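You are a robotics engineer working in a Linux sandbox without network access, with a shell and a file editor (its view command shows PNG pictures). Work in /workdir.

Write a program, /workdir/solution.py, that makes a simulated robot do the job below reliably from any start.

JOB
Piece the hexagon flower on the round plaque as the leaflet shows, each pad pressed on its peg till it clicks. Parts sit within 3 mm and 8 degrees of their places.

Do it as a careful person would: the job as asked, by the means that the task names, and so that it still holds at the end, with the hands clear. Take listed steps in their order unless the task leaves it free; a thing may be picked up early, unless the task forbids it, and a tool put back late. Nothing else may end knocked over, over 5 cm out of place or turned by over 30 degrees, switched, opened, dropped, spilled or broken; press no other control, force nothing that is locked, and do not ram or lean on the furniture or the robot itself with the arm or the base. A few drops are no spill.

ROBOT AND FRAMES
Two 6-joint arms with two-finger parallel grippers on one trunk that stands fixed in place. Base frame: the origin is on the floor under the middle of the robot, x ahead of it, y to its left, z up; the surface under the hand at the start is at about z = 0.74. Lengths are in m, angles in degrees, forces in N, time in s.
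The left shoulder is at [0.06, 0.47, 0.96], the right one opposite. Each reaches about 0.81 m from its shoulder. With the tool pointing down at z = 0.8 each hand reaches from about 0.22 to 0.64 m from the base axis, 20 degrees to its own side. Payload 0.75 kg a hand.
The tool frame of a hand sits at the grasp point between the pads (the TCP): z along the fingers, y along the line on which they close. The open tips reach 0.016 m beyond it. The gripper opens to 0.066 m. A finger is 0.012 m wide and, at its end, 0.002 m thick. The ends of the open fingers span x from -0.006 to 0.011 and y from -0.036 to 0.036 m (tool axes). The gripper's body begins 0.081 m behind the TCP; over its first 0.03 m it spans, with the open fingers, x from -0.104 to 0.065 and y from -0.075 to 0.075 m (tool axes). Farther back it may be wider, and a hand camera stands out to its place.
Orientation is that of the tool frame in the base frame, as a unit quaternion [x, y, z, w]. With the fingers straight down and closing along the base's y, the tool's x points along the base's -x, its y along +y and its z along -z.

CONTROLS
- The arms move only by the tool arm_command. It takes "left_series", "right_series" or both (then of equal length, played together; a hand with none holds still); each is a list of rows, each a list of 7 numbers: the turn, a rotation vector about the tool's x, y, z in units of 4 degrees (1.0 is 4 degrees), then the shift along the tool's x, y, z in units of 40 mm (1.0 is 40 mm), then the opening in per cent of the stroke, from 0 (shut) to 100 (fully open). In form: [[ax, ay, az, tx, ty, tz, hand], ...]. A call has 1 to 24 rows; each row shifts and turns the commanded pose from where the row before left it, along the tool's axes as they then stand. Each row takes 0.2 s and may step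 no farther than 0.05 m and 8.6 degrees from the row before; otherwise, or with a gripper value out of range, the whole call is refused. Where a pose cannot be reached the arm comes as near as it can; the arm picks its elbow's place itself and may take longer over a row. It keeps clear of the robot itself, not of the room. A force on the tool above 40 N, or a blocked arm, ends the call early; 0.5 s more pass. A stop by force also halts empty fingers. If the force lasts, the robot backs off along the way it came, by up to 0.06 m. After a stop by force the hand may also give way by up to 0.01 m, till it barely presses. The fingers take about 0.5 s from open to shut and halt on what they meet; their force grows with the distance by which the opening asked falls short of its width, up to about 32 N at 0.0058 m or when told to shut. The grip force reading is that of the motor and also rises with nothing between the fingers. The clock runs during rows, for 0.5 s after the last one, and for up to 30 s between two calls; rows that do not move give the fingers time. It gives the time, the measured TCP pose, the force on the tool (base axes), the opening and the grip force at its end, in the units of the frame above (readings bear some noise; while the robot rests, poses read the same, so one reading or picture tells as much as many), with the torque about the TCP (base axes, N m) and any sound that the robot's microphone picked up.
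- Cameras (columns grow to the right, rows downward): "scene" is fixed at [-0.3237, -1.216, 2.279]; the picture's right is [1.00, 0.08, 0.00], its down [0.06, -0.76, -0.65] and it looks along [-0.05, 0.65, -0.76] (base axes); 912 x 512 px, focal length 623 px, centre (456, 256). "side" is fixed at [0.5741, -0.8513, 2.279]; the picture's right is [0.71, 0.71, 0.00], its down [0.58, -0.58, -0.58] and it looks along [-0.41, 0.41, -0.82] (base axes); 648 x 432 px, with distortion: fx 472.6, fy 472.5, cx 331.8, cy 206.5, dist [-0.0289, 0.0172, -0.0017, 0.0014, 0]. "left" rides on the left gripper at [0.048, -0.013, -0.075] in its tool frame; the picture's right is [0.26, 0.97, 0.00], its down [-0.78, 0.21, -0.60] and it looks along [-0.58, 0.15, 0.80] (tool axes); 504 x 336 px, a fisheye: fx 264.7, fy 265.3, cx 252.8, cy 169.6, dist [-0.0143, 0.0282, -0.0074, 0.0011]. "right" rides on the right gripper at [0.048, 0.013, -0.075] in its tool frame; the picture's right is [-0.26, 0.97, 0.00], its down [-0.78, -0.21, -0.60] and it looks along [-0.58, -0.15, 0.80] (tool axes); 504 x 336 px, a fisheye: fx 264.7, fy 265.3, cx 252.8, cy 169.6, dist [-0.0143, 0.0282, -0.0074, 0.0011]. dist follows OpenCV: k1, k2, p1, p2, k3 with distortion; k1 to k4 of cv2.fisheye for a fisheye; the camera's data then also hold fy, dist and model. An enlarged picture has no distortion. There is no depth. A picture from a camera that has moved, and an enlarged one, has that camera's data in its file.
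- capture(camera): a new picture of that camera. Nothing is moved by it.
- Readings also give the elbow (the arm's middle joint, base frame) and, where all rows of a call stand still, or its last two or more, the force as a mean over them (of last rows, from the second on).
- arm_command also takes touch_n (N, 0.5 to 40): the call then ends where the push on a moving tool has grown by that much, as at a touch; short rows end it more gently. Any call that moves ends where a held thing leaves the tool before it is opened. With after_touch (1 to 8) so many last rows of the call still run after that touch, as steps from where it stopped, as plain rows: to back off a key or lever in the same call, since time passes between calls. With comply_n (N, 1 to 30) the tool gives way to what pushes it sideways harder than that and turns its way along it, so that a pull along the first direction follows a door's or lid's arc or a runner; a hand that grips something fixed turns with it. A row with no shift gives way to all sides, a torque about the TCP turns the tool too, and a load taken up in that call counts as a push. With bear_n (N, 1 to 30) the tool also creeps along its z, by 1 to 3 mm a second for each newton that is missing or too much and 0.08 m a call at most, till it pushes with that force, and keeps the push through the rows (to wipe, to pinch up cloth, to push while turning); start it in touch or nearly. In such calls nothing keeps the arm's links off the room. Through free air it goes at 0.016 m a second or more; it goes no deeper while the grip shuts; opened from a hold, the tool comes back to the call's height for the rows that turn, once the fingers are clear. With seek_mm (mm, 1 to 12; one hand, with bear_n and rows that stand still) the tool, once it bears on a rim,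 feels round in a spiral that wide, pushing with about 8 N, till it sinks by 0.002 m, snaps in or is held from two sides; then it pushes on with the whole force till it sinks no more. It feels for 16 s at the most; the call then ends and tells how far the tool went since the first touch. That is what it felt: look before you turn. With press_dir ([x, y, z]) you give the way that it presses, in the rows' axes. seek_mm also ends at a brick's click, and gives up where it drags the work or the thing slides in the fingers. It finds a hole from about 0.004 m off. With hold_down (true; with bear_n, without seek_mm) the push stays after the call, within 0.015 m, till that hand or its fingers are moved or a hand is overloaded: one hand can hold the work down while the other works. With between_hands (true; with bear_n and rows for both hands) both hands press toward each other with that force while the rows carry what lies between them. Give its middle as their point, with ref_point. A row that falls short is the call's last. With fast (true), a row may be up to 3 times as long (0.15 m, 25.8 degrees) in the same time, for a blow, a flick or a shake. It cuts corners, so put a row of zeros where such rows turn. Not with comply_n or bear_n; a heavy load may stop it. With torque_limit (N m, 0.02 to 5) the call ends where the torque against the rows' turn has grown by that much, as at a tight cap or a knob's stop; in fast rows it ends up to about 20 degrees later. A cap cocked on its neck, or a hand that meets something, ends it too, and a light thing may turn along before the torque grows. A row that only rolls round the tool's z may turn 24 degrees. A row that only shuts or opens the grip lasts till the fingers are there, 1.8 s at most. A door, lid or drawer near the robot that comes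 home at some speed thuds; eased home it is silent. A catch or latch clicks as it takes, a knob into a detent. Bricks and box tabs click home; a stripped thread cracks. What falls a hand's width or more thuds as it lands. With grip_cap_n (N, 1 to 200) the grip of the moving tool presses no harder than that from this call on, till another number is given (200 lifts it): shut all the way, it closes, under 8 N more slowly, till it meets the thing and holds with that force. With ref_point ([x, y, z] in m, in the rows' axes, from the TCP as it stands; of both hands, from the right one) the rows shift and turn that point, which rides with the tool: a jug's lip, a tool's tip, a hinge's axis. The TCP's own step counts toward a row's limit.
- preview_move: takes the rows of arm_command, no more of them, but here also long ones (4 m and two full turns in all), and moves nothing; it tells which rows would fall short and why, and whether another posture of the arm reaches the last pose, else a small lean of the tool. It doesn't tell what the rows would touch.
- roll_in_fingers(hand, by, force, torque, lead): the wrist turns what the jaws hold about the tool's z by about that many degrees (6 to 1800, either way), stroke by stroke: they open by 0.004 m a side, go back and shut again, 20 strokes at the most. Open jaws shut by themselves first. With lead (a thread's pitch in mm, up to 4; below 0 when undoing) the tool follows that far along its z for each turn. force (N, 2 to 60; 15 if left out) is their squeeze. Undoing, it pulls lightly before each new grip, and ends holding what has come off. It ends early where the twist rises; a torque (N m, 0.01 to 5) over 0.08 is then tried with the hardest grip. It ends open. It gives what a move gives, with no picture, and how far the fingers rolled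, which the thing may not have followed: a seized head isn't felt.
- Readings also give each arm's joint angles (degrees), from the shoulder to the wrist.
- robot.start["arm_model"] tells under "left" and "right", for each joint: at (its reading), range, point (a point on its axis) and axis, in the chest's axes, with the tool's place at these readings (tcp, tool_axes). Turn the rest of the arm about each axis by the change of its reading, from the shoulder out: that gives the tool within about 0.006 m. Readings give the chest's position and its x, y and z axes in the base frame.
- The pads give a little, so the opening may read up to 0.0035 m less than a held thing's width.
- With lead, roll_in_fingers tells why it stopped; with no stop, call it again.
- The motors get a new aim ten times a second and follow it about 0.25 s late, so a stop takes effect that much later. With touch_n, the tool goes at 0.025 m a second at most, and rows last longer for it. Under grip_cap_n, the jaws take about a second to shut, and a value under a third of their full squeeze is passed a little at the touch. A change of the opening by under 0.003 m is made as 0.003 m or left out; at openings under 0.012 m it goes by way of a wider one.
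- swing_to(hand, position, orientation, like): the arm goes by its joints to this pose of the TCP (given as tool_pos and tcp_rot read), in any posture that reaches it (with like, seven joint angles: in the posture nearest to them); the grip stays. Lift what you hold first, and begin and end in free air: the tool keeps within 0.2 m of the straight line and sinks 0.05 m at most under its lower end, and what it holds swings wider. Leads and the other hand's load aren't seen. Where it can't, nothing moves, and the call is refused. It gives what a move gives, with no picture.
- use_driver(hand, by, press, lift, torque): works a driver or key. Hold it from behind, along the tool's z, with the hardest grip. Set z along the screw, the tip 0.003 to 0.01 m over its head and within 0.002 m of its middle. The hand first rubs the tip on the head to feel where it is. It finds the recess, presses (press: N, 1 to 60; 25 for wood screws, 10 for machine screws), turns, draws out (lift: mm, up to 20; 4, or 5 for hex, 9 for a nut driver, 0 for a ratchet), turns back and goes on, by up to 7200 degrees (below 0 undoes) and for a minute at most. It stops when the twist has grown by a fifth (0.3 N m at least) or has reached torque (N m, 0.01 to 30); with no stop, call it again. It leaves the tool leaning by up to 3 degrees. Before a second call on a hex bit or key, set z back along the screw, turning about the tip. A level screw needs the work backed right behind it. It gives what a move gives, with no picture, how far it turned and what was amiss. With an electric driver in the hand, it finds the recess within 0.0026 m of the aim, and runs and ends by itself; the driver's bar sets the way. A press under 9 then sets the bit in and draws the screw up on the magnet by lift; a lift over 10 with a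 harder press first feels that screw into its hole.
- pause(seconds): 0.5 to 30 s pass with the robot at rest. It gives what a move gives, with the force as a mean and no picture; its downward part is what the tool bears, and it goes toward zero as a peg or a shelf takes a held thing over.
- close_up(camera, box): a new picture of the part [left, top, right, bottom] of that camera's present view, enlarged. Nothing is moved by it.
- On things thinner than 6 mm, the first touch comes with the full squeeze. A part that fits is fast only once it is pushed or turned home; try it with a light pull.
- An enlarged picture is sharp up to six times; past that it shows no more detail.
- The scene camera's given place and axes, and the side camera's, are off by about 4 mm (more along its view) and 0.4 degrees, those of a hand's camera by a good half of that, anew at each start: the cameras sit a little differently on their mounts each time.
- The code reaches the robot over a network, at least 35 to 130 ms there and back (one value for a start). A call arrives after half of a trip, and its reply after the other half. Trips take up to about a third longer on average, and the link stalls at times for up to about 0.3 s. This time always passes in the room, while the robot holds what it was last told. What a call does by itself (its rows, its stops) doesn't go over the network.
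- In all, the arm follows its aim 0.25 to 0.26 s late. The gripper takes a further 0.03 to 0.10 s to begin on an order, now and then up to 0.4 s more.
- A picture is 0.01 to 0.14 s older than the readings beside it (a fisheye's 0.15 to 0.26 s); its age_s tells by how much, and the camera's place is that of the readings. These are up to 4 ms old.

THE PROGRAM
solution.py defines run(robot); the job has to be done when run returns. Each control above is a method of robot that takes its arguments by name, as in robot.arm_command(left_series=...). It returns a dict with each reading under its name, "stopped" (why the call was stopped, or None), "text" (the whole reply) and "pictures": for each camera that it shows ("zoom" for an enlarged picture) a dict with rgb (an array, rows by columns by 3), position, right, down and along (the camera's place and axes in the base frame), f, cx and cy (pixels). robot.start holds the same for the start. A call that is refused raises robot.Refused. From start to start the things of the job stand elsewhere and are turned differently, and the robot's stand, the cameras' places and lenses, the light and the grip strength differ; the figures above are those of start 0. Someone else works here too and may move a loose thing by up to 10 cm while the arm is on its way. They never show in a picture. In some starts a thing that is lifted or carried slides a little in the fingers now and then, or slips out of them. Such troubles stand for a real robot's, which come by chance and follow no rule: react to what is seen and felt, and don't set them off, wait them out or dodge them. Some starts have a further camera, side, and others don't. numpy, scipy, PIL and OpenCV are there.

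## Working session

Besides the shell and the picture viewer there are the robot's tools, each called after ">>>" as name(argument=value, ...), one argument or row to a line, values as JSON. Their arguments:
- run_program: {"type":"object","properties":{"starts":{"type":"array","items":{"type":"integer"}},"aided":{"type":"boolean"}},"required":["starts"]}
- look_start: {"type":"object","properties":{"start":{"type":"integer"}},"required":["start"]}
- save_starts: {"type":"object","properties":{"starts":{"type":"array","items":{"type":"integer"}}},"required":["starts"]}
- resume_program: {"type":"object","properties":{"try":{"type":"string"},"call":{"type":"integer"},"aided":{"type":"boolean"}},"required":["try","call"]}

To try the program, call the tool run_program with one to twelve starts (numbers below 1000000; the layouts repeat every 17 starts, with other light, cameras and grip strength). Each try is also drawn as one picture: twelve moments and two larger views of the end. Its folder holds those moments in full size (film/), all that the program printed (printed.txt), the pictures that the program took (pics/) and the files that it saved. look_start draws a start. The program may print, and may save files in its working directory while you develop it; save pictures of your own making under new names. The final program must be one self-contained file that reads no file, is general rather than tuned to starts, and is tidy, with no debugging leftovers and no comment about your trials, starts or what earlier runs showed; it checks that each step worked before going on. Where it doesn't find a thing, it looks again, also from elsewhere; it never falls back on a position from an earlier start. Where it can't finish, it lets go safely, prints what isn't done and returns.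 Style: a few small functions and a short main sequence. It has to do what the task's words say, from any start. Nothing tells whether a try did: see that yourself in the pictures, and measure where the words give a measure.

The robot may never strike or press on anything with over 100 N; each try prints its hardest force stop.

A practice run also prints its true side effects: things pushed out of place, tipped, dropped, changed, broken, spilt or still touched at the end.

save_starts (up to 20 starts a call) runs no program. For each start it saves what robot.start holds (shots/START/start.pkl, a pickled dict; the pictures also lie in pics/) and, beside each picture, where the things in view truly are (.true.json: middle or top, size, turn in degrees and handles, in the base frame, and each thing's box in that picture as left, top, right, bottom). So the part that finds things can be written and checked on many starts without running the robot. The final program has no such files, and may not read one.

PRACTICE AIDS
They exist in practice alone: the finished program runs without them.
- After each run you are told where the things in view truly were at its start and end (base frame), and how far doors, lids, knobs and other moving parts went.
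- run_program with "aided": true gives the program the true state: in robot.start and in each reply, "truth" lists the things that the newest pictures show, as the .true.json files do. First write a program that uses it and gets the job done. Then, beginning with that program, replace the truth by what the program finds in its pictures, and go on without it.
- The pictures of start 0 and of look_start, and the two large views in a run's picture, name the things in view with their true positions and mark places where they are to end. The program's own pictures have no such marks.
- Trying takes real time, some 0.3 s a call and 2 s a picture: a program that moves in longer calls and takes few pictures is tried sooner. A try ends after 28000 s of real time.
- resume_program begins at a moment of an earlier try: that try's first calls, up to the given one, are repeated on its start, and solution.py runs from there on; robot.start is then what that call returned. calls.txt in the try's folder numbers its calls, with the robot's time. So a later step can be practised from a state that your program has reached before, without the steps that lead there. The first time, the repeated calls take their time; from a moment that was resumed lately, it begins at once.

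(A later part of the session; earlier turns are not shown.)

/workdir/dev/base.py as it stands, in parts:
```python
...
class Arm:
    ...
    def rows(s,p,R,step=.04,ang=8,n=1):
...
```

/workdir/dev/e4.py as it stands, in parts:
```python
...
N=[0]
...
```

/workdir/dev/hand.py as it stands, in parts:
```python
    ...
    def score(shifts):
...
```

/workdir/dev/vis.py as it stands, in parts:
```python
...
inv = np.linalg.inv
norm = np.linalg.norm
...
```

View /workdir/v/a.png

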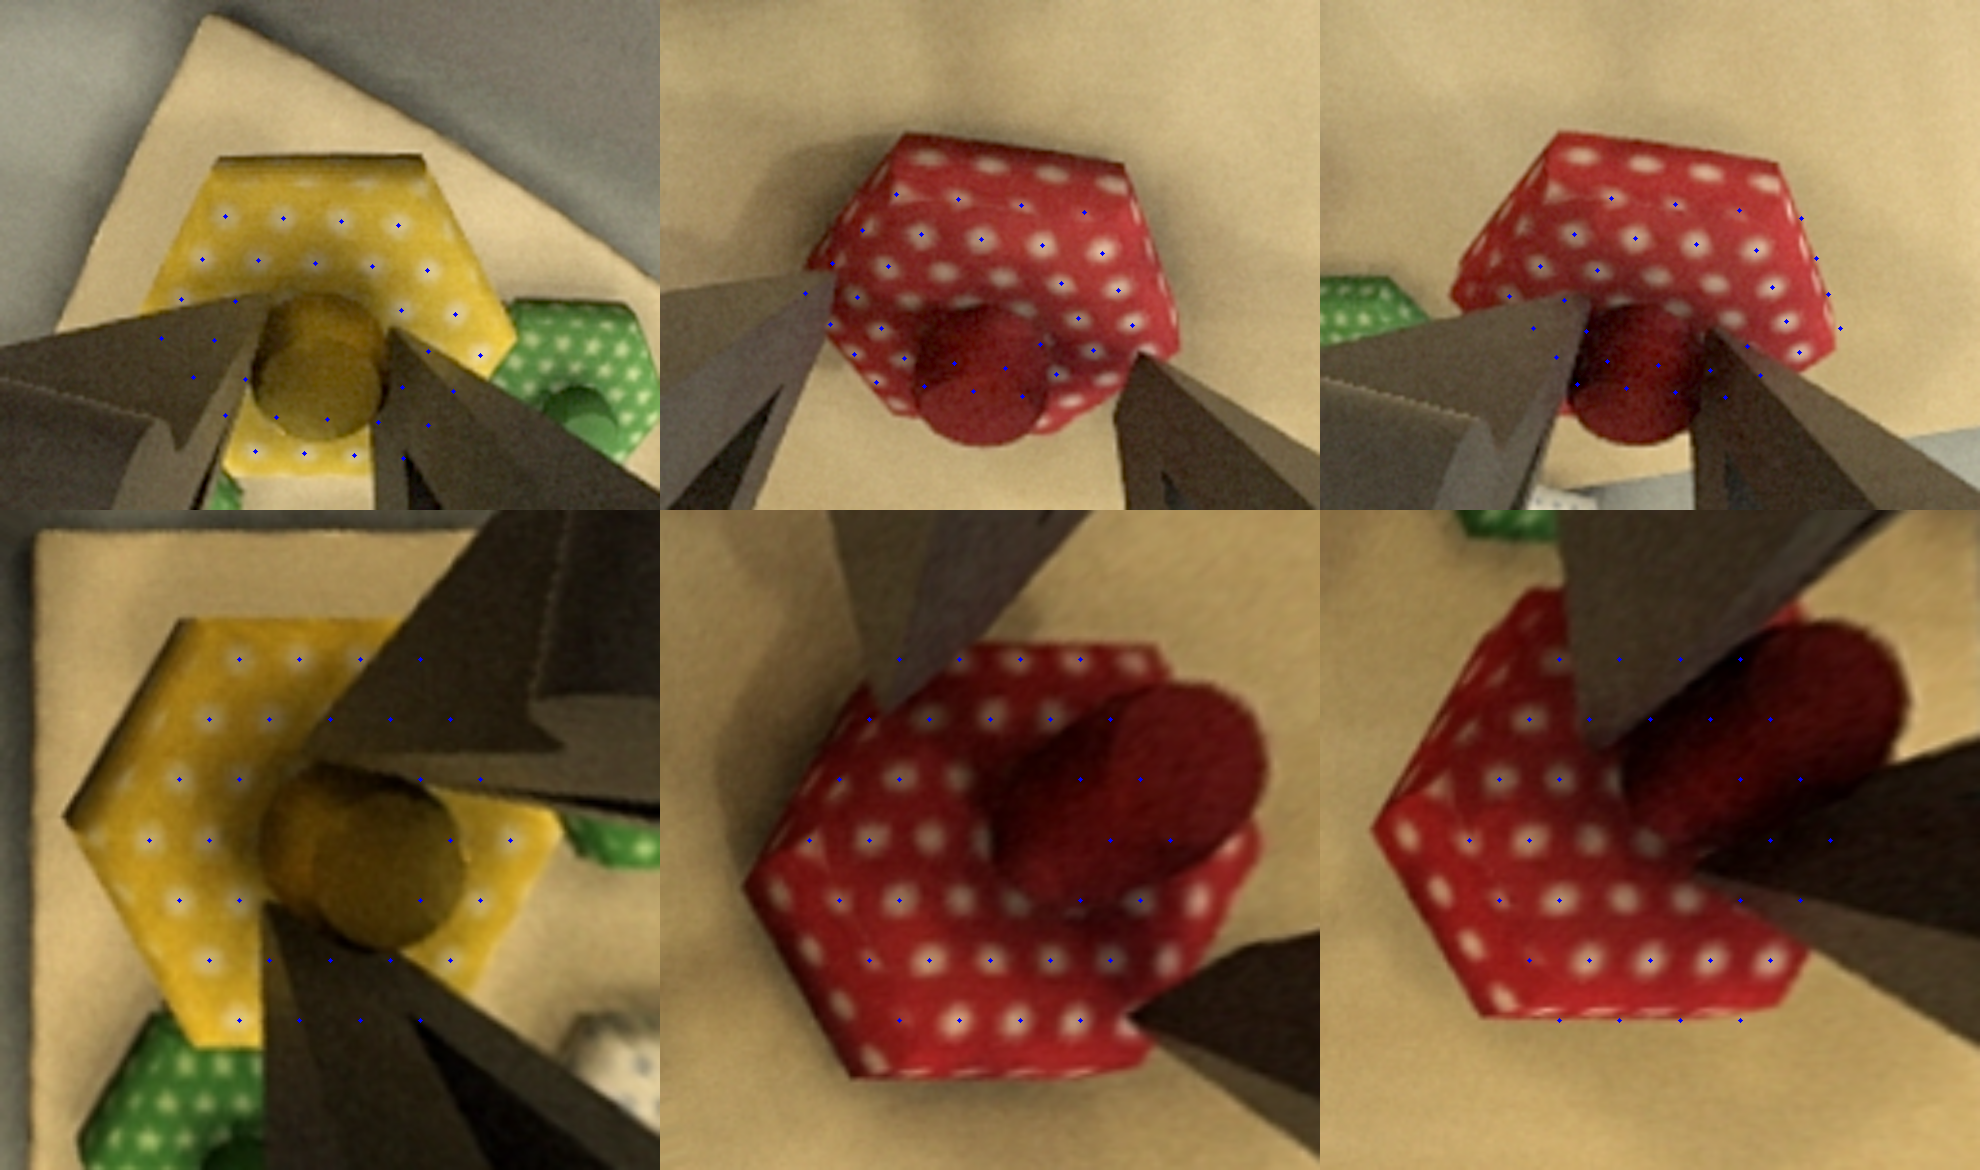

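```bash
cd /workdir && mkdir -p src && cat > src/1_base.py <<'E'
"""Pieces the hexagon flower on the plaque.

The hand cameras find the pads by their printed dots and the plaque by its rim, its pegs and the pads already on it.
Each pad is taken by its knob, lined up with its peg by sight and pressed down until it clicks.
Poses are 4 x 4 matrices in the base frame; lengths are in m, angles in degrees, forces in N.
"""
from collections import namedtuple
from itertools import product

import cv2
import numpy as np
from numpy.linalg import inv, norm
from scipy import ndimage
from scipy.optimize import least_squares, linear_sum_assignment
from scipy.spatial.transform import Rotation

# A pad's frame lies in the middle of its top face, with two corners on x. Its dots stand in staggered rows.
PAD_TOP = 0.760
KNOB_RADIUS, KNOB_HEIGHT = 0.0082, 0.014
DOT_PITCH = 0.00624
GRID = np.array([(i + j / 2, j, 0) for i in range(-4, 5) for j in range(-4, 5) if abs(i + j) <= 4])
RING = np.maximum(abs(GRID[:, 1]), abs(GRID[:, 0]) + abs(GRID[:, 1]) / 2)
DOTS = DOT_PITCH * GRID[(RING == 2) | (RING == 3)]
NO_DOTS = DOT_PITCH * GRID[(RING < 2) | (RING > 3)]

# The plaque's frame lies on top of its middle peg. SITES and COLOURS are in the leaflet's order.
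PEG_TOP = 0.762
PLAQUE_RADIUS, PEG_HEIGHT = 0.13, 0.006
SITES = 0.048 * np.array(sorted(GRID[RING <= 2] * [1, 3 ** 0.5 / 2, 0], key=lambda site: round(norm(site), 2)))
COLOURS = ['yellow'] + 6 * ['red'] + 6 * ['white'] + 6 * ['green']
SEATED, PERCHED = 0.007, 0.0125  # a pad's top over its peg's top: clicked home, and merely lying on it

Pad = namedtuple('Pad', 'pose colour score')


# ---------------------------------------------------------------- poses

def pose(turn=(0, 0, 0), place=(0, 0, 0)):
    T = np.eye(4)
    T[:3, :3] = Rotation.from_rotvec(turn, degrees=True).as_matrix()
    T[:3, 3] = place
    return T


def carry(T, points):
    return np.asarray(points, float) @ T[:3, :3].T + T[:3, 3]


def raised(T, height):
    return pose(place=(0, 0, height)) @ T


def gap(A, B):
    """The shift and the turn (radians) that lead from A to B, in base axes."""
    return np.r_[B[:3, 3] - A[:3, 3], Rotation.from_matrix(B[:3, :3] @ A[:3, :3].T).as_rotvec()]


def apart(A, B):
    return norm(A[:2, 3] - B[:2, 3])


def lean(T):
    return np.degrees(np.arccos(min(1, abs(T[2, 2]))))


def heading(T):
    return np.degrees(np.arctan2(T[1, 0], T[0, 0]))


def seat(site, sixths=0):
    """The pose, on the plaque, of a pad that is clicked home at this site."""
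    return pose((0, 0, 30 + 60 * sixths), SITES[site] + [0, 0, SEATED])


E
cat > src/2_see.py <<'E'
# ---------------------------------------------------------------- pictures

class View:
    """A picture from a hand's fisheye camera, with that camera's pose."""

    def __init__(self, picture, camera):
        self.lens, self.camera = picture, camera
        self.rgb = picture['rgb'].astype(np.float32)

    def pixels(self, T, points):
        lens, X = self.lens, carry(inv(self.camera) @ T, points)
        radius = np.hypot(X[..., 0], X[..., 1]) + 1e-12
        angle = np.arctan2(radius, X[..., 2])
        scale = angle * np.polyval([*lens['dist'][::-1], 1], angle ** 2) / radius
        return X[..., :2] * scale[..., None] * [lens['f'], lens['fy']] + [lens['cx'], lens['cy']]

    def inside(self, uv):
        return (uv > 3).all(-1) & (uv < np.array(self.rgb.shape[1::-1]) - 4).all(-1)

    def patch(self, T, half, step):
        """The x-y plane of T as seen from straight above, and which of it the picture covers."""
        y, x = np.mgrid[-half:half + 1, -half:half + 1] * step
        uv = self.pixels(T, np.stack([x, y, 0 * x], -1)).astype(np.float32)
        rgb = cv2.remap(self.rgb, uv, None, cv2.INTER_CUBIC, borderMode=cv2.BORDER_REPLICATE)
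        return rgb.clip(0, 255), self.inside(uv)

    def fit(self, T, points, uv, hold=0.02):
        """The pose near T that puts the points on the pixels uv, and which of them it fits."""
        def misfit(v):
            return np.r_[(self.pixels(T @ pose(v[:3], v[3:] / 1000), points) - uv).ravel(), hold * v]
        best = least_squares(misfit, np.zeros(6), loss='cauchy', f_scale=0.5)
        T = T @ pose(best.x[:3], best.x[3:] / 1000)
        allowed = 0.15 + 0.0003 * self.lens['f'] / norm(carry(T, points) - self.camera[:3, 3], axis=1)
        return T, norm(best.fun[:-6].reshape(-1, 2), axis=1) < allowed

    def colour(self, T, points):
        uv = self.pixels(T, points)
        uv = uv[self.inside(uv)].round().astype(int)
        if not len(uv):
            return None
        r, g, b = np.median(self.rgb[uv[:, 1], uv[:, 0]], axis=0) + 1
        if r > 1.7 * g and g < 1.9 * b:
            return 'red'
        if g > 1.15 * r and g > 1.3 * b:
            return 'green'
        return 'yellow' if g > 2 * b else 'white'


def blur(image, sigma):
    return cv2.GaussianBlur(image, (0, 0), sigma)


def shade(rgb):
    return np.log(rgb + 20).mean(-1)


def peak(scores):
    """The top of a square score map, from its middle; None if it lies on the border or on a ridge."""
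    j, i = np.unravel_index(scores.argmax(), scores.shape)
    if not 0 < min(i, j) <= max(i, j) < len(scores) - 1:
        return None
    c = scores[j - 1:j + 2, i - 1:i + 2]
    xx, yy, xy = c[1] @ [1, -2, 1], c[:, 1] @ [1, -2, 1], (c[0, 0] + c[2, 2] - c[0, 2] - c[2, 0]) / 4
    if xx * yy - xy ** 2 <= 0.1 * (xx + yy) ** 2:
        return None
    shift = np.linalg.solve([[xx, xy], [xy, yy]], [c[1, 0] - c[1, 2], c[0, 1] - c[2, 1]]) / 2
    return [i, j] + shift.clip(-1, 1) - len(scores) // 2


# ---------------------------------------------------------------- seeing pads

def spottiness(rgb, step, colour):
    """How much each pixel stands out as a dot: dark on white pads, pale on the others."""
    level = -np.log(rgb[..., 0] + 20) if colour == 'white' else np.log(rgb[..., 2] + 20)
    return blur(level, 0.0008 / step) - blur(level, 0.002 / step)


def find_dots(view, T, colour, points, reach):
    """Those of the points on a pad that have a dot within reach, with the dots' pixels and strengths."""
    step, half = 0.0004, 82
    rgb, seen = view.patch(T, half, step)
    spots, light = spottiness(rgb, step, colour), blur(rgb.max(-1), 1) * seen
    k, found = round(reach / step), []
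    for point in points:
        i, j = np.round(point[:2] / step).astype(int) + half
        window = spots[j - k:j + k + 1, i - k:i + k + 1]
        top = peak(window)
        if top is not None and window.max() > 0.008:
            x, y = top + [i, j]
            around = light[round(y) - 5:round(y) + 6, round(x) - 5:round(x) + 6]
            if around.min() > 0.62 * np.median(around):
                found.append([*point, (x - half) * step, (y - half) * step, 0, window.max()])
    found = np.reshape(found, (-1, 7))
    return found[:, :3], view.pixels(T, found[:, 3:6]), found[:, 6]


def open_dots(view, T):
    """The dots that the knob does not hide from the camera."""
    eye = carry(inv(T), view.camera[:3, 3])
    top = eye[:2] * -KNOB_HEIGHT / max(eye[2] - KNOB_HEIGHT, 0.01)
    up = np.clip(DOTS[:, :2] @ top / (top @ top + 1e-12), 0, 1)
    return DOTS[norm(DOTS[:, :2] - np.outer(up, top), axis=1) > KNOB_RADIUS * (1 + 0.15 * up) + 0.0017]


def clear_dots(view, T, colour, reach):
    points, uv, strength = find_dots(view, T, colour, open_dots(view, T), reach)
    alike = abs(np.log(strength / np.median(strength))) < 0.9 if len(points) else []
    return points[alike], uv[alike], strength[alike]


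def refine_pad(view, T, colour, least):
    """Fits a pad to its dots. Dots seen where it has none count against the fit."""
    for reach in (0.0028, 0.002, 0.0016):
        points, uv, strength = clear_dots(view, T, colour, reach)
        if len(points) < least:
            return None
        T, good = view.fit(T, points, uv)
    if good.sum() < least or view.colour(T, points[good] - np.sign(points[good]) * [DOT_PITCH / 2, 0, 0]) != colour:
        return None
    full, stray = np.percentile(strength[good], 60), find_dots(view, T, colour, NO_DOTS, 0.0012)[2]
    return Pad(T, colour, (strength[good] / full).clip(0, 1).sum() - ((stray / full).clip(0, 1) ** 2).sum())


def dot_stencil(angle):
    stencil, line = np.zeros((49, 49), np.float32), np.arange(-24, 25)
    for shift, weight in ((0, 1), (DOT_PITCH / 2, -0.5), (-DOT_PITCH / 2, -0.5)):
        for x, y, _ in 1000 * carry(pose((0, 0, angle)), DOTS + [shift, 0, 0]):
            stencil += weight * np.outer((1 - abs(line - y)).clip(0), (1 - abs(line - x)).clip(0))
    return stencil.ravel() / len(DOTS)


ANGLES = np.arange(-90, 90, 5)
STENCILS = np.array([dot_stencil(angle) for angle in ANGLES]).T
LEANS = [(13 * np.cos(a), 13 * np.sin(a), 0) for a in np.arange(6) * np.pi / 3]


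def match_dots(view, T, colour, slack, count, turn=90):
    """The likeliest poses of a pad in the plane of T, within slack (mm) and turn of it, each after its score."""
    rgb, seen = view.patch(T, 24 + slack, 0.001)
    spots = spottiness(rgb, 0.001, colour) * seen
    usual = np.median(abs(spots[slack + 4:-slack - 4, slack + 4:-slack - 4]))
    spots = np.tanh(spots / (1.5 * usual + 0.004)).astype(np.float32)
    windows = np.lib.stride_tricks.sliding_window_view(spots, (49, 49)).reshape(2 * slack + 1, -1, 49 * 49)
    scores = windows @ STENCILS * (abs(ANGLES) <= turn)
    tops = np.argwhere((scores == ndimage.maximum_filter(scores, 5, mode='nearest')) & (scores > 0.3))
    return [(scores[j, i, a], T @ pose((0, 0, ANGLES[a]), ((i - slack) / 1000, (j - slack) / 1000, 0)))
            for j, i, a in sorted(tops, key=lambda top: -scores[tuple(top)])[:count]]


def best_pad(view, guesses, colour, least):
    fits = [refine_pad(view, T, colour, least) for _, T in guesses]
    return max(filter(None, fits), key=lambda pad: pad.score, default=None)


def fit_pad(view, T, colour):
    """The pad near T, which may lean or lie somewhat higher or lower."""
    pad = best_pad(view, match_dots(view, T, colour, 12, 2), colour, 12)
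    if not pad or pad.score < 18:
        ray = (T[:3, 3] - view.camera[:3, 3]) / (view.camera[2, 3] - T[2, 3])
        planes = [T @ pose(turn) for turn in LEANS] + [pose(place=ray * down) @ T for down in (-0.012, 0.012)]
        guesses = sorted((g for plane in planes for g in match_dots(view, plane, colour, 12, 1)), key=lambda g: -g[0])
        guesses = [g for g in guesses[:3] if g[0] > 0.6] + ([(0, pad.pose)] if pad else [])
        pad = best_pad(view, guesses, colour, 12)
    return pad and best_pad(view, [(0, pad.pose)] + match_dots(view, pad.pose, colour, 8, 3), colour, 12)


def find_pads(view, middle, reach):
    """All the pads that the picture shows within reach of the pose middle."""
    half, plane = int(1000 * reach), pose(place=middle[:3, 3])
    rgb, seen = view.patch(plane, half, 0.001)
    level = blur(shade(rgb), 1.0)
    xx, yy, xy = (cv2.Sobel(level, -1, *order, ksize=3) for order in ((2, 0), (0, 2), (1, 1)))
    blobs = np.sqrt(np.maximum(0, xx * yy - xy ** 2 - 0.1 * (xx + yy) ** 2))
    dotted = blur(np.tanh(blobs / 0.05) * seen * (rgb.max(-1) > 50), 11)
    pads = []
    for j, i in np.argwhere((dotted == ndimage.maximum_filter(dotted, 35)) & (dotted > 0.08)):
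        T = plane @ pose(place=((i - half) / 1000, (j - half) / 1000, 0))
        colour = view.colour(T, 0.6 * DOTS)
        pad = colour and fit_pad(view, T, colour)
        if pad and pad.score > 9 and all(apart(pad.pose, other.pose) > 0.03 for other in pads):
            pads.append(pad)
    return pads


E
cat > /tmp/h.py <<'E'
import pickle,time
exec(open('src/1_base.py').read()+open('src/2_see.py').read())
np.set_printoptions(precision=1,suppress=True,linewidth=200)
print(len(DOTS),len(NO_DOTS),SITES[:8]*1e3)
for name,H,col in (('03pre',0,'yellow'),('04held',0,'yellow'),('06plq',0,'yellow'),('20held',0,'red'),('35pre',25,'red'),('36held',25,'red'),('38plq',25,'red')):
    d=pickle.load(open(f'runs/007_start2/{name}.pkl','rb')); v=View(d['pic'],d['T'])
    H=pose(place=(.0031,.0,.0183))@pose((0,H,0))@pose((0,180,0))
    T=d['at']@H
    g=match_dots(v,T,col,8,7)
    print(name,[(round(r.score,1),(inv(d['at'])@r.pose)[:3,3]*1e3) for s,G in g for r in [refine_pad(v,G,col,7)] if r])
E
python3 /tmp/h.py | sed 's/np.float64//g; s/array//g'
```

```text
30 31 [[  0.    0.    0. ]
 [-48.    0.    0. ]
 [-24.   41.6   0. ]
 [-24.  -41.6   0. ]
 [ 24.   41.6   0. ]
 [ 24.  -41.6   0. ]
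 [ 48.    0.    0. ]
 [-72.   41.6   0. ]]
03pre [((19.0), ([ 2.5, -0.4, 18. ])), ((5.6), ([-3.7, -1.9, 18.4])), ((5.5), ([-1.9,  4.9, 17.7])), ((5.3), ([ 7. , -5.7, 18.1])), ((5.3), ([ 0.8, -7.1, 18.5])), ((3.7), ([ 8.6,  1.1, 17.9])), ((3.3), ([ 4.1,  6.4, 17.6]))]
04held [((12.1), ([ 2.3,  0.4, 18.1])), ((7.5), ([ 4. , -1.3, 15.3])), ((6.6), ([ 6.8, -4.8, 18.3])), ((2.7), ([-2.2,  5.6, 17.9]))]
06plq [((11.7), ([ 2.7,  0. , 18.2])), ((4.5), ([ 8.7,  1.6, 18.6])), ((5.2), ([ 4.3,  6.8, 17.9])), ((4.4), ([ 7.1, -5.1, 18.7])), ((4.0), ([ 1.1, -6.7, 18.7]))]
20held [((11.7), ([ 4. ,  0.3, 16.9])), ((2.0), ([-0.7,  4.2, 15.7])), ((4.6), ([ 8.8, -3.7, 16.8])), ((6.1), ([ 5.6,  7.1, 17.2])), ((4.0), ([10.4,  3.1, 16.9]))]
35pre [((11.5), ([ 3.3,  0.7, 19.5])), ((12.2), ([ 7.6, -3.2, 17.4])), ((6.2), ([ 9. ,  3.6, 16.7])), ((1.0), ([-1.2,  4.6, 21.7])), ((4.6), ([-2.5, -2.2, 21.8])), ((1.8), ([ 4.5,  7.5, 18.6])), ((5.5), ([ 4.5,  0.9, 17.1]))]
36held [((7.6), ([ 3.1,  0.1, 19. ])), ((4.1), ([ 7.6, -3.8, 17. ])), ((3.3), ([ 9.2, -2.5, 13.7])), ((7.6), ([ 8.9,  3.1, 16.5])), ((5.7), ([13.4, -5.7, 15.2])), ((8.2), ([ 6.4, -0.1, 11.7]))]
38plq [((5.4), ([ 7.9, -3.9, 16.9])), ((8.4), ([ 3.5, -0. , 18.8])), ((3.6), ([ 5.6, -6.8, 12.1])), ((8.1), ([ 9.3,  2.9, 16.3])), ((1.9), ([10.2, -3.1, 12.4])), ((8.1), ([ 6.7, -0.2, 11.4])), ((4.3), ([12.1,  2.2,  9. ]))]
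```

```bash
cd /workdir && python3 - <<'E'
s=open('src/2_see.py').read()
s=s.replace('''        self.rgb = picture['rgb'].astype(np.float32)
''','''        self.rgb = picture['rgb'].astype(np.float32)
        self.hue = np.log(self.rgb + 10) - np.log(self.rgb + 10).mean(-1, keepdims=True)
''')
s=s.replace('''def refine_pad(view, T, colour, least):
    """Fits a pad to its dots. Dots seen where it has none count against the fit."""''','''def outline_contrast(view, T, uv):
    """How much more of the pad's own hue (that beside the pixels uv) lies just inside its outline than outside."""
    layers = np.zeros(view.rgb.shape[:2], np.uint8)
    for layer, grown in enumerate((0.0025, 0, -0.0025), 1):
        corners = np.r_[CORNERS * (PAD_WIDTH / 2 + grown) + [0, 0, grown - 0.0015],
                        CORNERS * (PAD_WIDTH / 2 + grown) - [0, 0, grown + PAD_HEIGHT]]
        hull = cv2.convexHull(np.round(8 * view.pixels(T, corners)).astype(np.int32))
        cv2.fillConvexPoly(layers, hull, layer, shift=3)
    own = np.median(view.hue[tuple(uv.round().astype(int).T[::-1])], axis=0)
    outer, inner = (np.exp(-(norm(view.hue[layers == layer] - own, axis=1) / (0.06 + 0.4 * norm(own))) ** 2)
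                    for layer in (1, 2))
    return (inner.sum() / (len(inner) + 1)) - (outer.sum() / (len(outer) + 1))


def refine_pad(view, T, colour, least):
    """Fits a pad to its dots. A fitting outline counts for the fit; dots where the pad has none count against it."""''')
s=s.replace('''    if good.sum() < least or view.colour(T, points[good] - np.sign(points[good]) * [DOT_PITCH / 2, 0, 0]) != colour:
        return None
    full, stray = np.percentile(strength[good], 60), find_dots(view, T, colour, NO_DOTS, 0.0012)[2]
    return Pad(T, colour, (strength[good] / full).clip(0, 1).sum() - ((stray / full).clip(0, 1) ** 2).sum())
''','''    between = points[good] - np.sign(points[good]) * [DOT_PITCH / 2, 0, 0]
    if good.sum() < least or view.colour(T, between) != colour:
        return None
    full, stray = np.percentile(strength[good], 60), find_dots(view, T, colour, NO_DOTS, 0.0012)[2]
    dots = (strength[good] / full).clip(0, 1).sum() - ((stray / full).clip(0, 1) ** 2).sum()
    between = view.pixels(T, between)
    return Pad(T, colour, dots + 20 * outline_contrast(view, T, between[view.inside(between)]))
''')
open('src/2_see.py','w').write(s)
s=open('src/1_base.py').read()
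s=s.replace('''PAD_TOP = 0.760
''','''PAD_TOP = 0.760
PAD_WIDTH, PAD_HEIGHT = 0.046, 0.012
CORNERS = np.array([(np.cos(a), np.sin(a), 0) for a in np.arange(6) * np.pi / 3]) / np.cos(np.pi / 6)
''')
open('src/1_base.py','w').write(s)
E
python3 /tmp/h.py | sed 's/np.float64//g; s/array//g' | tail -7
```

```text
03pre [((29.0), ([ 2.5, -0.4, 18. ])), ((7.4), ([-3.7, -1.9, 18.4])), ((10.5), ([-1.9,  4.9, 17.7])), ((8.9), ([ 7. , -5.7, 18.1])), ((8.8), ([ 0.8, -7.1, 18.5])), ((6.9), ([ 8.6,  1.1, 17.9])), ((7.9), ([ 4.1,  6.4, 17.6]))]
04held [((20.7), ([ 2.3,  0.4, 18.1])), ((10.1), ([ 4. , -1.3, 15.3])), ((9.2), ([ 6.8, -4.8, 18.3])), ((5.7), ([-2.2,  5.6, 17.9]))]
06plq [((17.4), ([ 2.7,  0. , 18.2])), ((6.7), ([ 8.7,  1.6, 18.6])), ((8.3), ([ 4.3,  6.8, 17.9])), ((5.8), ([ 7.1, -5.1, 18.7])), ((6.5), ([ 1.1, -6.7, 18.7]))]
20held [((20.7), ([ 4. ,  0.3, 16.9])), ((3.8), ([-0.7,  4.2, 15.7])), ((8.0), ([ 8.8, -3.7, 16.8])), ((9.0), ([ 5.6,  7.1, 17.2])), ((7.0), ([10.4,  3.1, 16.9]))]
35pre [((20.7), ([ 3.3,  0.7, 19.5])), ((15.9), ([ 7.6, -3.2, 17.4])), ((10.1), ([ 9. ,  3.6, 16.7])), ((6.6), ([-1.2,  4.6, 21.7])), ((7.8), ([-2.5, -2.2, 21.8])), ((6.8), ([ 4.5,  7.5, 18.6])), ((12.5), ([ 4.5,  0.9, 17.1]))]
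36held [((15.5), ([ 3.1,  0.1, 19. ])), ((6.7), ([ 7.6, -3.8, 17. ])), ((4.4), ([ 9.2, -2.5, 13.7])), ((10.0), ([ 8.9,  3.1, 16.5])), ((6.5), ([13.4, -5.7, 15.2])), ((11.2), ([ 6.4, -0.1, 11.7]))]
38plq [((7.4), ([ 7.9, -3.9, 16.9])), ((15.5), ([ 3.5, -0. , 18.8])), ((5.9), ([ 5.6, -6.8, 12.1])), ((10.2), ([ 9.3,  2.9, 16.3])), ((3.0), ([10.2, -3.1, 12.4])), ((11.3), ([ 6.7, -0.2, 11.4])), ((6.0), ([12.1,  2.2,  9. ]))]
```

```bash
cd /workdir
sed -i 's/pad.score < 18/pad.score < 26/; s/pad.score > 9 and/pad.score > 13 and/' src/2_see.py
cat > src/3_plaque.py <<'E'
# ---------------------------------------------------------------- seeing the plaque

def peg_stencil(normal, eye, step):
    """The edges of a peg's chamfered top that lie across this normal, as seen from the point eye."""
    stencil, along = np.zeros((97, 97), np.uint8), np.array([-normal[1], normal[0]])
    for side, (half, depth) in product((1, -1), ((0.0052, 0), (0.007, 0.0018))):
        ends = half * (side * normal + np.outer([-0.5, 0.5], along))
        ends = (ends * eye[2] + eye[:2] * depth) / (eye[2] + depth)
        cv2.line(stencil, *np.round(16 * (ends / step + 48)).astype(int).tolist(), 255, 1, cv2.LINE_AA, 4)
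    return stencil.astype(np.float32) / int(stencil.sum())


def find_peg(view, T, reach):
    """The pixel of the top of a bare peg within reach of T, or None."""
    if not view.inside(view.pixels(T, 0.009 * CORNERS)).all():
        return None
    step, k = 0.00025, int(reach / 0.00025)
    rgb = view.patch(T, 48 + k, step)[0]
    level, eye = blur(np.log(rgb + 20), 1.2), carry(inv(T), view.camera[:3, 3])
    slope = np.stack([cv2.Sobel(level, -1, 1, 0), cv2.Sobel(level, -1, 0, 1)], -1)
    scores = 1
    for x, y, _ in CORNERS[:3] / norm(CORNERS[0]):
        edges = np.sqrt((norm(slope @ [x, y], axis=2) - norm(slope @ [-y, x], axis=2)).clip(0)).astype(np.float32)
        scores *= np.cbrt(cv2.matchTemplate(edges, peg_stencil(np.array([x, y]), eye, step), cv2.TM_CCORR).clip(1e-6))
    top = peak(scores)
    if top is None:
        return None
    i, j = np.round(top).astype(int) + k + 48
    r, g, b = np.median(rgb[j - 14:j + 15, i - 14:i + 15], axis=(0, 1))
    around = rgb[j - 40:j + 41, i - 40:i + 41]
    wooden = r > g > b and r > 1.3 * b and g > 1.1 * np.percentile(around[..., 1], 30)
    if wooden and np.percentile(around[..., 0], 3) > 0.3 * r:
        return view.pixels(T, [*top * step, 0])


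def refine_plaque(view, T, bare, filled, reach):
    """Fits the plaque to the pegs at the bare sites and the dots at the filled ones. Gives the support and the pose."""
    marks = [(SITES[site], find_peg(view, T @ pose(place=SITES[site]), reach), 5) for site in bare]
    marks = [mark for mark in marks if mark[1] is not None]
    for site, sixths in filled.items():
        S = seat(site, sixths)
        if view.inside(view.pixels(T @ S, DOTS)).sum() > 3:
            points, uv, _ = clear_dots(view, T @ S, COLOURS[site], min(reach, 0.0028))
            marks += [(point, pixel, 1) for point, pixel in zip(carry(S, points), uv) if len(points) > 2]
    if len(marks) < 3:
        return 0, T
    points, uv, weights = map(np.array, zip(*marks))
    T, good = view.fit(T, points, uv, hold=0.05)
    return weights[good].sum(), T


def settle_plaque(view, guesses, filled):
    """The best supported pose of the plaque that any of the guesses leads to, with its support."""
    bare = [site for site in range(len(SITES)) if site not in filled]
    best = max((refine_plaque(view, T, bare, filled, 0.003) for T in guesses), key=lambda fit: fit[0], default=(0, None))
    for reach in (0.0025, 0.0018):
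        best = refine_plaque(view, best[1], bare, filled, reach) if best[0] else best
    return best


def by_pegs(view, T, filled):
    return refine_plaque(view, T, [site for site in range(len(SITES)) if site not in filled], {}, 0.01)[1]


def sight_plaque(view, T, filled):
    """The plaque's pose if it lies within a centimetre or so of T, else None."""
    pads = []
    for site, sixths in filled.items():
        S = seat(site, sixths)
        if view.inside(view.pixels(T @ S, DOTS)).sum() > 12:
            pads += [(score, P @ inv(S)) for score, P in match_dots(view, T @ S, COLOURS[site], 12, 1, turn=10)]
    guesses = [T, by_pegs(view, T, filled)] + [P for _, P in sorted(pads, key=lambda pad: -pad[0])[:4]]
    support, T = settle_plaque(view, guesses, filled)
    return T if support >= 20 else None


def rim_contrast(view, T, shifts):
    """For each shift of the plaque from T, how well the picture bears out its brown rim (0 to 1)."""
    ring = np.array([(np.cos(a), np.sin(a), 0) for a in np.arange(48) * np.pi / 24])
    brown, seen = [], True
    for radius, depth in ((PLAQUE_RADIUS - 0.005, PEG_HEIGHT), (PLAQUE_RADIUS + 0.01, 2 * PEG_HEIGHT)):
        uv = view.pixels(T, np.array(shifts)[:, None] + radius * ring - [0, 0, depth])
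        at = tuple(np.moveaxis(np.where(view.inside(uv)[..., None], uv, 0).round().astype(int), -1, 0)[::-1])
        brown.append(view.hue[at] @ [1, -1, 0])
        seen = seen & view.inside(uv) & (view.rgb[at].max(-1) > 65)
    return (np.tanh((brown[0] - brown[1]) / 0.15) * seen).sum(1) / seen.sum(1).clip(12)


def find_plaque(view, middle, pads, filled):
    """Searches the whole picture, which shows these pads, for the plaque. Gives the support and the pose."""
    plane = pose(place=(*middle[:2, 3], PEG_TOP))
    shifts = 0.005 * np.mgrid[-50:51, -50:51, :1].reshape(3, -1).T
    contrast = rim_contrast(view, plane, shifts)
    if contrast.max() < 0.6:
        return 0, None
    centre = plane @ pose(place=shifts[contrast > contrast.max() - 0.03].mean(0))
    if filled:
        guesses = [pad.pose @ inv(seat(site, sixths + flip)) for pad in pads for flip in (0, 3)
                   for site, sixths in filled.items() if COLOURS[site] == pad.colour]
        guesses = [T for T in guesses if apart(T, centre) < 0.02]
    else:
        guesses = [by_pegs(view, centre @ pose((0, 0, angle)), filled) for angle in range(0, 60, 10)]
    return settle_plaque(view, guesses, filled)


E
cat > /tmp/t.py <<'E'
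import pickle,time,glob,json,sys
exec(open('src/1_base.py').read()+open('src/2_see.py').read()+open('src/3_plaque.py').read())
np.set_printoptions(precision=1,suppress=True,linewidth=200)
def camT(pic):
    T=pose(place=pic['position']); T[:3,:3]=Rotation.from_matrix(np.c_[pic['right'],pic['down'],pic['along']]).as_matrix(); return T
for s in (1,6,13,15):
    tr=json.load(open(f'shots/{s}/pics/000_scene.true.json')); tr=tr if isinstance(tr,list) else tr['things']
    C=np.array([t['centre'] for t in tr]); print('start',s,C[0],tr[0]['yaw']%60)
    for f in sorted(glob.glob(f'runs/004_start{s}/*.pkl')):
        if sys.argv[1] not in f.split('/')[-1][:2]: continue
        d=pickle.load(open(f,'rb')); v=View(d['pic'],camT(d['pic'])); t=time.time()
        mid=pose(place=[*v.camera[:2,3]+.3*v.camera[:2,2]*(v.camera[2,3]-PAD_TOP),PAD_TOP])
        pads=find_pads(v,mid,min(.3,1.3*(v.camera[2,3]-PAD_TOP))); t1=time.time()
        sup,T=find_plaque(v,mid,pads,{})
        print(' ',f[-8:-4],'%.1f %.1f s'%(t1-t,time.time()-t1),' '.join('%s%.0f'%(p.colour[0],p.score) for p in pads),'| plaque',sup,*(() if T is None else (T[:3,3]*1e3,round(heading(T)%60,1),round(lean(T),1),'rim %.2f'%rim_contrast(v,T,[(0,0,0)])[0],'shifted %.2f'%rim_contrast(v,T,SITES[1:7]).max())))
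E
python3 /tmp/t.py q; python3 /tmp/t.py s
```

```text
start 1 [0.4 0.2 0.8] 28.0
  1/q0 2.4 3.0 s r26 g29 w17 r25 | plaque 70 [374.7 166.  763.6] 28.7 1.0 rim 0.97 shifted 0.19
  1/q1 1.0 2.3 s r26 | plaque 50 [375.8 166.  763.7] 28.8 1.7 rim 0.97 shifted 0.14
  1/q2 0.6 2.5 s  | plaque 45 [376.9 166.1 763.6] 28.8 1.8 rim 0.80 shifted 0.15
  1/q3 0.6 3.8 s  | plaque 60 [378.8 165.7 763.3] 28.9 1.8 rim 0.77 shifted 0.17
start 6 [0.5 0.  0.8] 26.0
  6/q0 2.3 3.1 s r26 g28 w22 | plaque 65 [456.2  49.9 766.2] 26.2 1.9 rim 0.97 shifted 0.18
  6/q1 1.1 2.4 s  | plaque 45 [458.3  49.7 765.2] 26.4 1.7 rim 0.97 shifted 0.16
  6/q2 0.6 2.6 s  | plaque 35 [460.3  49.2 763.7] 26.3 1.9 rim 0.83 shifted 0.12
  6/q3 0.7 3.6 s  | plaque 60 [461.1  46.1 765. ] 26.4 1.8 rim 0.69 shifted 0.22
start 13 [0.5 0.  0.8] 30.0
  3/q0 2.9 3.6 s r26 w20 g27 | plaque 80 [483.8  14.3 762.6] 30.2 2.1 rim 0.98 shifted 0.13
  3/q1 1.8 2.9 s r20 | plaque 75 [485.1  17.6 761.5] 30.4 1.8 rim 0.98 shifted 0.18
  3/q2 0.5 0.2 s  | plaque 0
  3/q3 0.6 0.2 s  | plaque 0
start 15 [0.4 0.1 0.8] 29.0
  5/q0 2.1 3.2 s w21 g29 | plaque 60 [397.   68.9 762. ] 32.4 2.8 rim 0.97 shifted 0.14
  5/q1 1.0 2.4 s  | plaque 50 [391.4  70.  761.9] 32.6 2.5 rim 0.97 shifted 0.13
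  5/q2 0.6 2.8 s  | plaque 50 [390.7  73.5 763.8] 32.6 2.7 rim 0.85 shifted 0.20
  5/q3 0.5 3.6 s  | plaque 65 [394.4  77.6 762.8] 32.7 2.3 rim 0.76 shifted 0.07
start 1 [0.4 0.2 0.8] 28.0
  /ls0 3.2 0.2 s g33 w21 w35 r35 g26 r32 r32 g22 | plaque 0
  /ls1 1.5 0.2 s g32 w19 r35 r24 r34 | plaque 0
  /rs0 3.3 2.9 s w23 w27 w18 g29 r37 g33 w32 r32 | plaque 0 [675.2 114.2 762.2] 55.3 5.0 rim 0.26 shifted 0.17
  /rs1 2.3 0.7 s w24 w13 w28 g22 r36 w35 | plaque 0 [358.5 112.6 762. ] 0.0 0.0 rim 0.66 shifted 0.21
start 6 [0.5 0.  0.8] 26.0
  /ls0 2.3 0.2 s w23 y33 g20 w33 g34 g31 r32 r29 r25 | plaque 0
  /ls1 1.4 0.2 s w14 g33 w34 r32 r28 r26 | plaque 0
  /rs0 2.6 0.2 s w19 w34 w36 g32 g35 r29 r22 w16 r31 | plaque 0
  /rs1 1.5 0.2 s w22 w35 g37 r29 r33 | plaque 0
start 13 [0.5 0.  0.8] 30.0
  /ls0 2.4 0.2 s y34 w17 g26 g31 g33 r34 g30 r31 r31 w21 | plaque 0
  /ls1 2.2 0.2 s w20 g35 g19 r34 r32 r23 w22 | plaque 0
  /rs0 1.8 2.4 s w27 w28 w33 r31 g36 g34 w27 r30 | plaque 0 [509.2 -31.8 762. ] 0.0 0.0 rim 0.95 shifted 0.35
  /rs1 1.5 0.2 s w30 w32 r31 g38 r32 | plaque 0
start 15 [0.4 0.1 0.8] 29.0
  /ls0 2.6 0.2 s w18 g24 y31 g33 w35 g32 r33 r31 g27 r30 | plaque 0
  /ls1 1.3 0.2 s w31 r34 r31 | plaque 0
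  /rs0 2.4 0.2 s w33 w32 w34 g32 g34 r35 r27 r32 w22 | plaque 0
  /rs1 1.4 0.2 s w35 w35 g29 r36 | plaque 0
```

```bash
cd /workdir && cat > src/4_arm.py <<'E'
# ---------------------------------------------------------------- the arms

UPPER_ARM, FOREARM, WRIST = 0.306, 0.3, 0.2
PLAY = np.array([0.33, 0.75, 0.5, 0.2, 0.15, 0.25])  # how far friction lets each joint trail its aim
STIFFNESS = np.radians([43, 265, 227, 10, 37, 10.4])  # of each joint, in N m per degree
FINGER = np.array([(-0.0046, 0.033, 0), (-0.002, 0.033, 0.016), (0.0078, 0.033, 0.016),
                   (0.0078, 0.035, 0.016), (0.0104, 0.044, 0)])  # the outline of an open finger's end
TIP = np.array([0.003, 0, 0.016])
OPEN, AJAR, SHUT = 100, 55, 0


class Mishap(Exception):
    """A step did not work."""


def tool(place, yaw=0, tilt=0):
    """A tool pose with the fingers down; with tilt they point somewhat towards the direction yaw."""
    return pose((0, 0, yaw), place) @ pose((0, 180 - tilt, 0))


def drawn_back(T, height):
    """The tool pose T, drawn back along its fingers until it has risen by height."""
    return T @ pose(place=(0, 0, height / T[2, 2]))


def fit_mount(view):
    """The camera's true pose on the hand, from where it shows the open fingers; view.camera is in tool axes."""
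    level = blur(shade(view.rgb), 0.8)

    def contrast(shifts):
        total = 0
        for side, (a, b) in product((1, -1), ((0, 1), (1, 2), (3, 4))):
            edge = np.linspace(FINGER[a], FINGER[b], 12)[1:-1] * [1, side, 1]
            uv = view.pixels(np.eye(4), edge - shifts[:, None])
            along = uv[:, -1:] - uv[:, :1]
            out = 1.2 * side * along[..., ::-1] * [1, -1] / norm(along, axis=2, keepdims=True)
            off, on = (ndimage.map_coordinates(level, [u[..., 1], u[..., 0]], order=1) for u in (uv + out, uv - out))
            total += np.tanh(2 * (off - on)).mean(1)
        return total

    shift, grid = np.zeros(3), np.mgrid[-9:10, -9:10, -9:10].reshape(3, -1).T
    for step in (0.001, 0.0002):
        shift = shift + step * grid[contrast(shift + step * grid).argmax()]
    return pose(place=shift) @ view.camera


def camera_pose(picture):
    T = pose(place=picture['position'])
    T[:3, :3] = Rotation.from_matrix(np.c_[picture['right'], picture['down'], picture['along']]).as_matrix()
    return T


class Arm:
    """The geometry of one arm."""

    def __init__(self, model, chest):
        self.rest, self.points, self.axes = (np.delete(model[key], 2, axis=0) for key in ('at', 'point', 'axis'))
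        self.points, self.axes = self.points + chest, self.axes / norm(self.axes, axis=1, keepdims=True)
        self.shoulder = self.points[1]
        self.tool = pose(place=np.add(model['tcp'], chest))
        self.tool[:3, :3] = Rotation.from_matrix(np.transpose(model['tool_axes'])).as_matrix()

    def forward(self, joints):
        """The tool's pose at these joint angles, and the Jacobian."""
        T, axes, points = np.eye(4), [], []
        for axis, point, angle in zip(self.axes, self.points, joints - self.rest):
            axes.append(T[:3, :3] @ axis)
            points.append(carry(T, point))
            T = T @ pose(axis * angle, point) @ pose(place=-point)
        T = T @ self.tool
        return T, np.r_[np.cross(axes, T[:3, 3] - points).T, np.transpose(axes)]

    def inverse(self, T, joints):
        for _ in range(30):
            now, J = self.forward(joints)
            miss = gap(now, T)
            if norm(miss) < 1e-6:
                break
            joints = joints + np.degrees(np.linalg.solve(J.T @ J + 1e-6 * np.eye(6), J.T @ miss)).clip(-15, 15)
        return joints

    def bearing(self, place):
        return np.degrees(np.arctan2(*(place - self.shoulder)[1::-1]))

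    def awkwardness(self, T):
        """A cost for each tool pose in T: low in easy postures, infinite out of reach or near a wrist flip."""
        across, fingers = T[..., :3, 1], T[..., :3, 2]
        wrist = T[..., :3, 3] - WRIST * fingers - self.shoulder
        far, flat = norm(wrist, axis=-1), norm(wrist[..., :2], axis=-1)
        out = wrist * [1, 1, 0] / flat[..., None]
        side = np.cross([0, 0, 1], out)
        crook = np.arccos(((FOREARM ** 2 + far ** 2 - UPPER_ARM ** 2) / (2 * FOREARM * far)).clip(-1, 1))
        pitch = (np.arctan2(wrist[..., 2], flat) - crook)[..., None]
        forearm = out * np.cos(pitch) + [0, 0, 1] * np.sin(pitch)
        hinge = np.cross(forearm, fingers)
        bend = np.degrees(np.arccos((forearm * fingers).sum(-1).clip(-1, 1)))
        hinge /= norm(hinge, axis=-1, keepdims=True) + 1e-9
        twist, roll = (np.degrees(np.arccos((hinge * axis).sum(-1).clip(-1, 1))) for axis in (side, across))
        tilt = np.degrees(np.arccos(-fingers[..., 2].clip(-1, 1)))
        cost = (((far - 0.55) / 0.025).clip(0) ** 2 + ((28 - bend) / 10).clip(0) ** 2
                + (twist / 50) ** 2 + (roll / 130) ** 2 + (tilt / 22) ** 2)
        return np.where((far < 0.597) & (flat > 0.11) & (bend > 9) & (twist < 70) & (roll < 130) & (tilt < 42), cost, np.inf)


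class Hand:
    """Moves one arm and looks through its camera.

    The joints trail their aim by an amount that depends on the way they last went; `lags` keeps these amounts.
    The tool also points a few degrees off its reading; `skew` keeps that, as the camera shows it.
    """

    def __init__(self, robot, side):
        self.robot, self.side = robot, side
        self.arm = Arm(robot.start['arm_model'][side], robot.start['chest position'])
        self.take(robot.start)
        self.aim, self.grip, self.clicked = self.read, OPEN, False
        self.lags, self.skew = np.array([-PLAY, PLAY]), np.eye(4)
        picture = robot.start['pictures'][side]
        self.mount = fit_mount(View(picture, inv(self.read) @ camera_pose(picture)))

    def take(self, reply):
        turn = Rotation.from_quat(reply[self.side + '_tcp_rot']).as_rotvec(degrees=True)
        self.read = pose(turn, reply[self.side + '_tool_pos'])
        self.joints = np.delete(reply[self.side + '_joint angles'], 2)
        self.holding = 0.011 < reply[self.side + '_grip_width'] < 0.021

    @property
    def at(self):
        return self.read @ self.skew

    def send(self, aims, step=0.04, rest=0):
        """Leads the commanded pose through the aims, then rests for some rows. False if the arm was stopped."""
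        rows = []
        for T in aims:
            way = gap(self.aim, T)
            count = int(max(norm(way[:3]) / step, np.degrees(norm(way[3:])) / 8)) + 1
            shift, turn = way[:3] / count, np.degrees(way[3:]) / count
            for _ in range(count):
                axes = self.aim[:3, :3]
                rows.append([*turn @ axes / 4, *shift @ axes / 0.04, self.grip])
                self.aim = self.aim @ pose(turn @ axes, shift @ axes)
        rows = np.array(rows + rest * [6 * [0] + [self.grip]], float).tolist()
        for first in range(0, len(rows), 24):
            reply = self.robot.arm_command(**{self.side + '_series': rows[first:first + 24]})
            self.take(reply)
            self.clicked |= 'snap' in reply['text'] or 'click' in reply['text']
            if reply['stopped']:
                self.aim = self.read
                return False
        return True

    def travel(self, T, step=0.04):
        """Goes to T in a line, turning with the arm and keeping its distance from the shoulder."""
        ends, shoulder = np.array([self.aim, T @ inv(self.skew)]), self.arm.shoulder
        twists = Rotation.from_matrix([(pose((0, 0, -self.arm.bearing(E[:3, 3]))) @ E)[:3, :3] for E in ends])
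        nearest = min(0.5, *norm(ends[:, :2, 3] - shoulder[:2], axis=1))
        count, aims = int(norm(ends[1, :3, 3] - ends[0, :3, 3]) / (0.9 * step)) + 1, []
        for share in np.arange(1, count + 1) / count:
            place = ends[0, :3, 3] + share * (ends[1, :3, 3] - ends[0, :3, 3]) - shoulder
            place[:2] *= max(1, nearest / norm(place[:2]))
            twist = Slerp([0, 1], twists)(share).as_rotvec(degrees=True)
            aims.append(pose((0, 0, self.arm.bearing(place + shoulder)), place + shoulder) @ pose(twist))
        if not self.send(aims, step):
            raise Mishap(f'the {self.side} arm was stopped on its way')

    def nudge(self, T):
        """One short move to T that allows for the joints' lags. Gives their start, needed turn and aim."""
        goal, joints = T @ inv(self.skew), self.arm.inverse(self.read, self.joints)
        need = self.arm.inverse(goal, joints) - joints
        need[3:] *= abs(need[3:]) > 0.4
        if abs(need).max() < 3:
            J = self.arm.forward(joints)[1][:3]
            left = gap(self.read, goal)[:3] - J[:, 3:] @ np.radians(need[3:])
            need[:3] = np.degrees(np.linalg.lstsq(J[:, :3], left, rcond=0.03)[0])
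        need *= abs(need) > 0.04
        aim = np.where(need, joints + need + np.where(need > 0, self.lags[1], self.lags[0]), self.arm.inverse(self.aim, joints))
        if not self.send([self.arm.forward(aim)[0]], step=0.01):
            raise Mishap(f'the {self.side} hand met something')
        return joints, need, aim

    def settle(self, T, within, tries=5):
        """Nudges the tool to T in free air, learning the joints' lags. Gives the distance that is left."""
        for _ in range(tries):
            miss = gap(self.at, T)
            if norm(miss[:2]) < within and abs(miss[2]) < 1.5 * within and np.degrees(norm(miss[3:])) < 0.9:
                break
            before, need, aim = self.nudge(T)
            now, way = self.arm.inverse(self.read, before), ((need > 0).astype(int), range(6))
            moved = (now - before) * np.sign(need) > 0.08
            change = np.where(moved, 0.8 * (aim - now - self.lags[way]), np.sign(need) * np.maximum(0.1, 0.8 * abs(need)))
            self.lags[way] += change.clip(-1, 1)
            self.lags[1 - way[0], way[1]] += 0.5 * change.clip(-1, 1) * moved
        return norm(gap(self.at, T)[:3])

    def pushing(self, aim, force):
        """The aim, moved so that the soft joints press the fingertips straight down with this force."""
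        joints = self.arm.inverse(aim, self.joints)
        torques = self.arm.forward(self.joints)[1].T @ np.r_[0, 0, -force, np.cross(self.at[:3, :3] @ TIP, [0, 0, -force])]
        return self.arm.forward(joints + torques / STIFFNESS)[0]

    def set_grip(self, grip):
        self.grip = grip
        self.send([], rest=3)

    def look(self):
        self.send([], rest=1)
        return View(self.robot.capture(camera=self.side)['pictures'][self.side], self.at @ self.mount)

    def level(self, view, up):
        """Corrects the skew, and the view, by a direction seen in it that truly is upright. Gives the correction."""
        pivot = self.at[:3, 3]
        fix = pose(np.degrees(np.cross(up / norm(up), [0, 0, 1])), pivot) @ pose(place=-pivot)
        self.skew, view.camera = inv(self.read) @ fix @ self.at, fix @ view.camera
        return fix


E
sed -i 's/^from scipy.spatial.transform import Rotation$/from scipy.spatial.transform import Rotation, Slerp/' src/1_base.py
cat > /tmp/a.py <<'E'
import pickle
exec(''.join(open(f'src/{n}.py').read() for n in ('1_base','2_see','3_plaque','4_arm')))
np.set_printoptions(precision=3,suppress=True,linewidth=200)
d=pickle.load(open('shots/0/start.pkl','rb'))
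A=Arm(d['arm_model']['left'],d['chest position']); print(A.points,A.shoulder)
q0=np.delete(d['left_joint angles'],2)
for p,y,t in (((.45,.1,.78),-43,0),((.45,.1,.78),47,0),((.5,0,.78),-30,25),((.21,.5,.78),0,0),((.4,.3,.78),-10,25),((.4,.3,.78),60,15)):
    T=tool(p,y,t); print(A.inverse(T,q0).round(0),A.awkwardness(T).round(2))
print(drawn_back(tool((0,0,0),0,30),.07)[:3,3])
E
python3 /tmp/a.py
```

```text
[[0.06  0.47  0.912]
 [0.06  0.47  0.96 ]
 [0.14  0.443 1.254]
 [0.33  0.381 1.247]
 [0.424 0.349 1.243]
 [0.422 0.35  1.139]] [0.06 0.47 0.96]
[43. 50. 66. -0. 64.  0.] 0.0
[43. 50. 66.  0. 64. 90.] 0.48
[ 49.  57.  54. -11.  45.  26.] 1.67
[-11.  -2. 162.  -0.  20. -11.] 0.64
[ 31.  19. 132. -58.  10.  77.] 6.15
[ 34.  26. 113. -22.  43. 111.] 1.39
[-0.04  0.    0.07]
```

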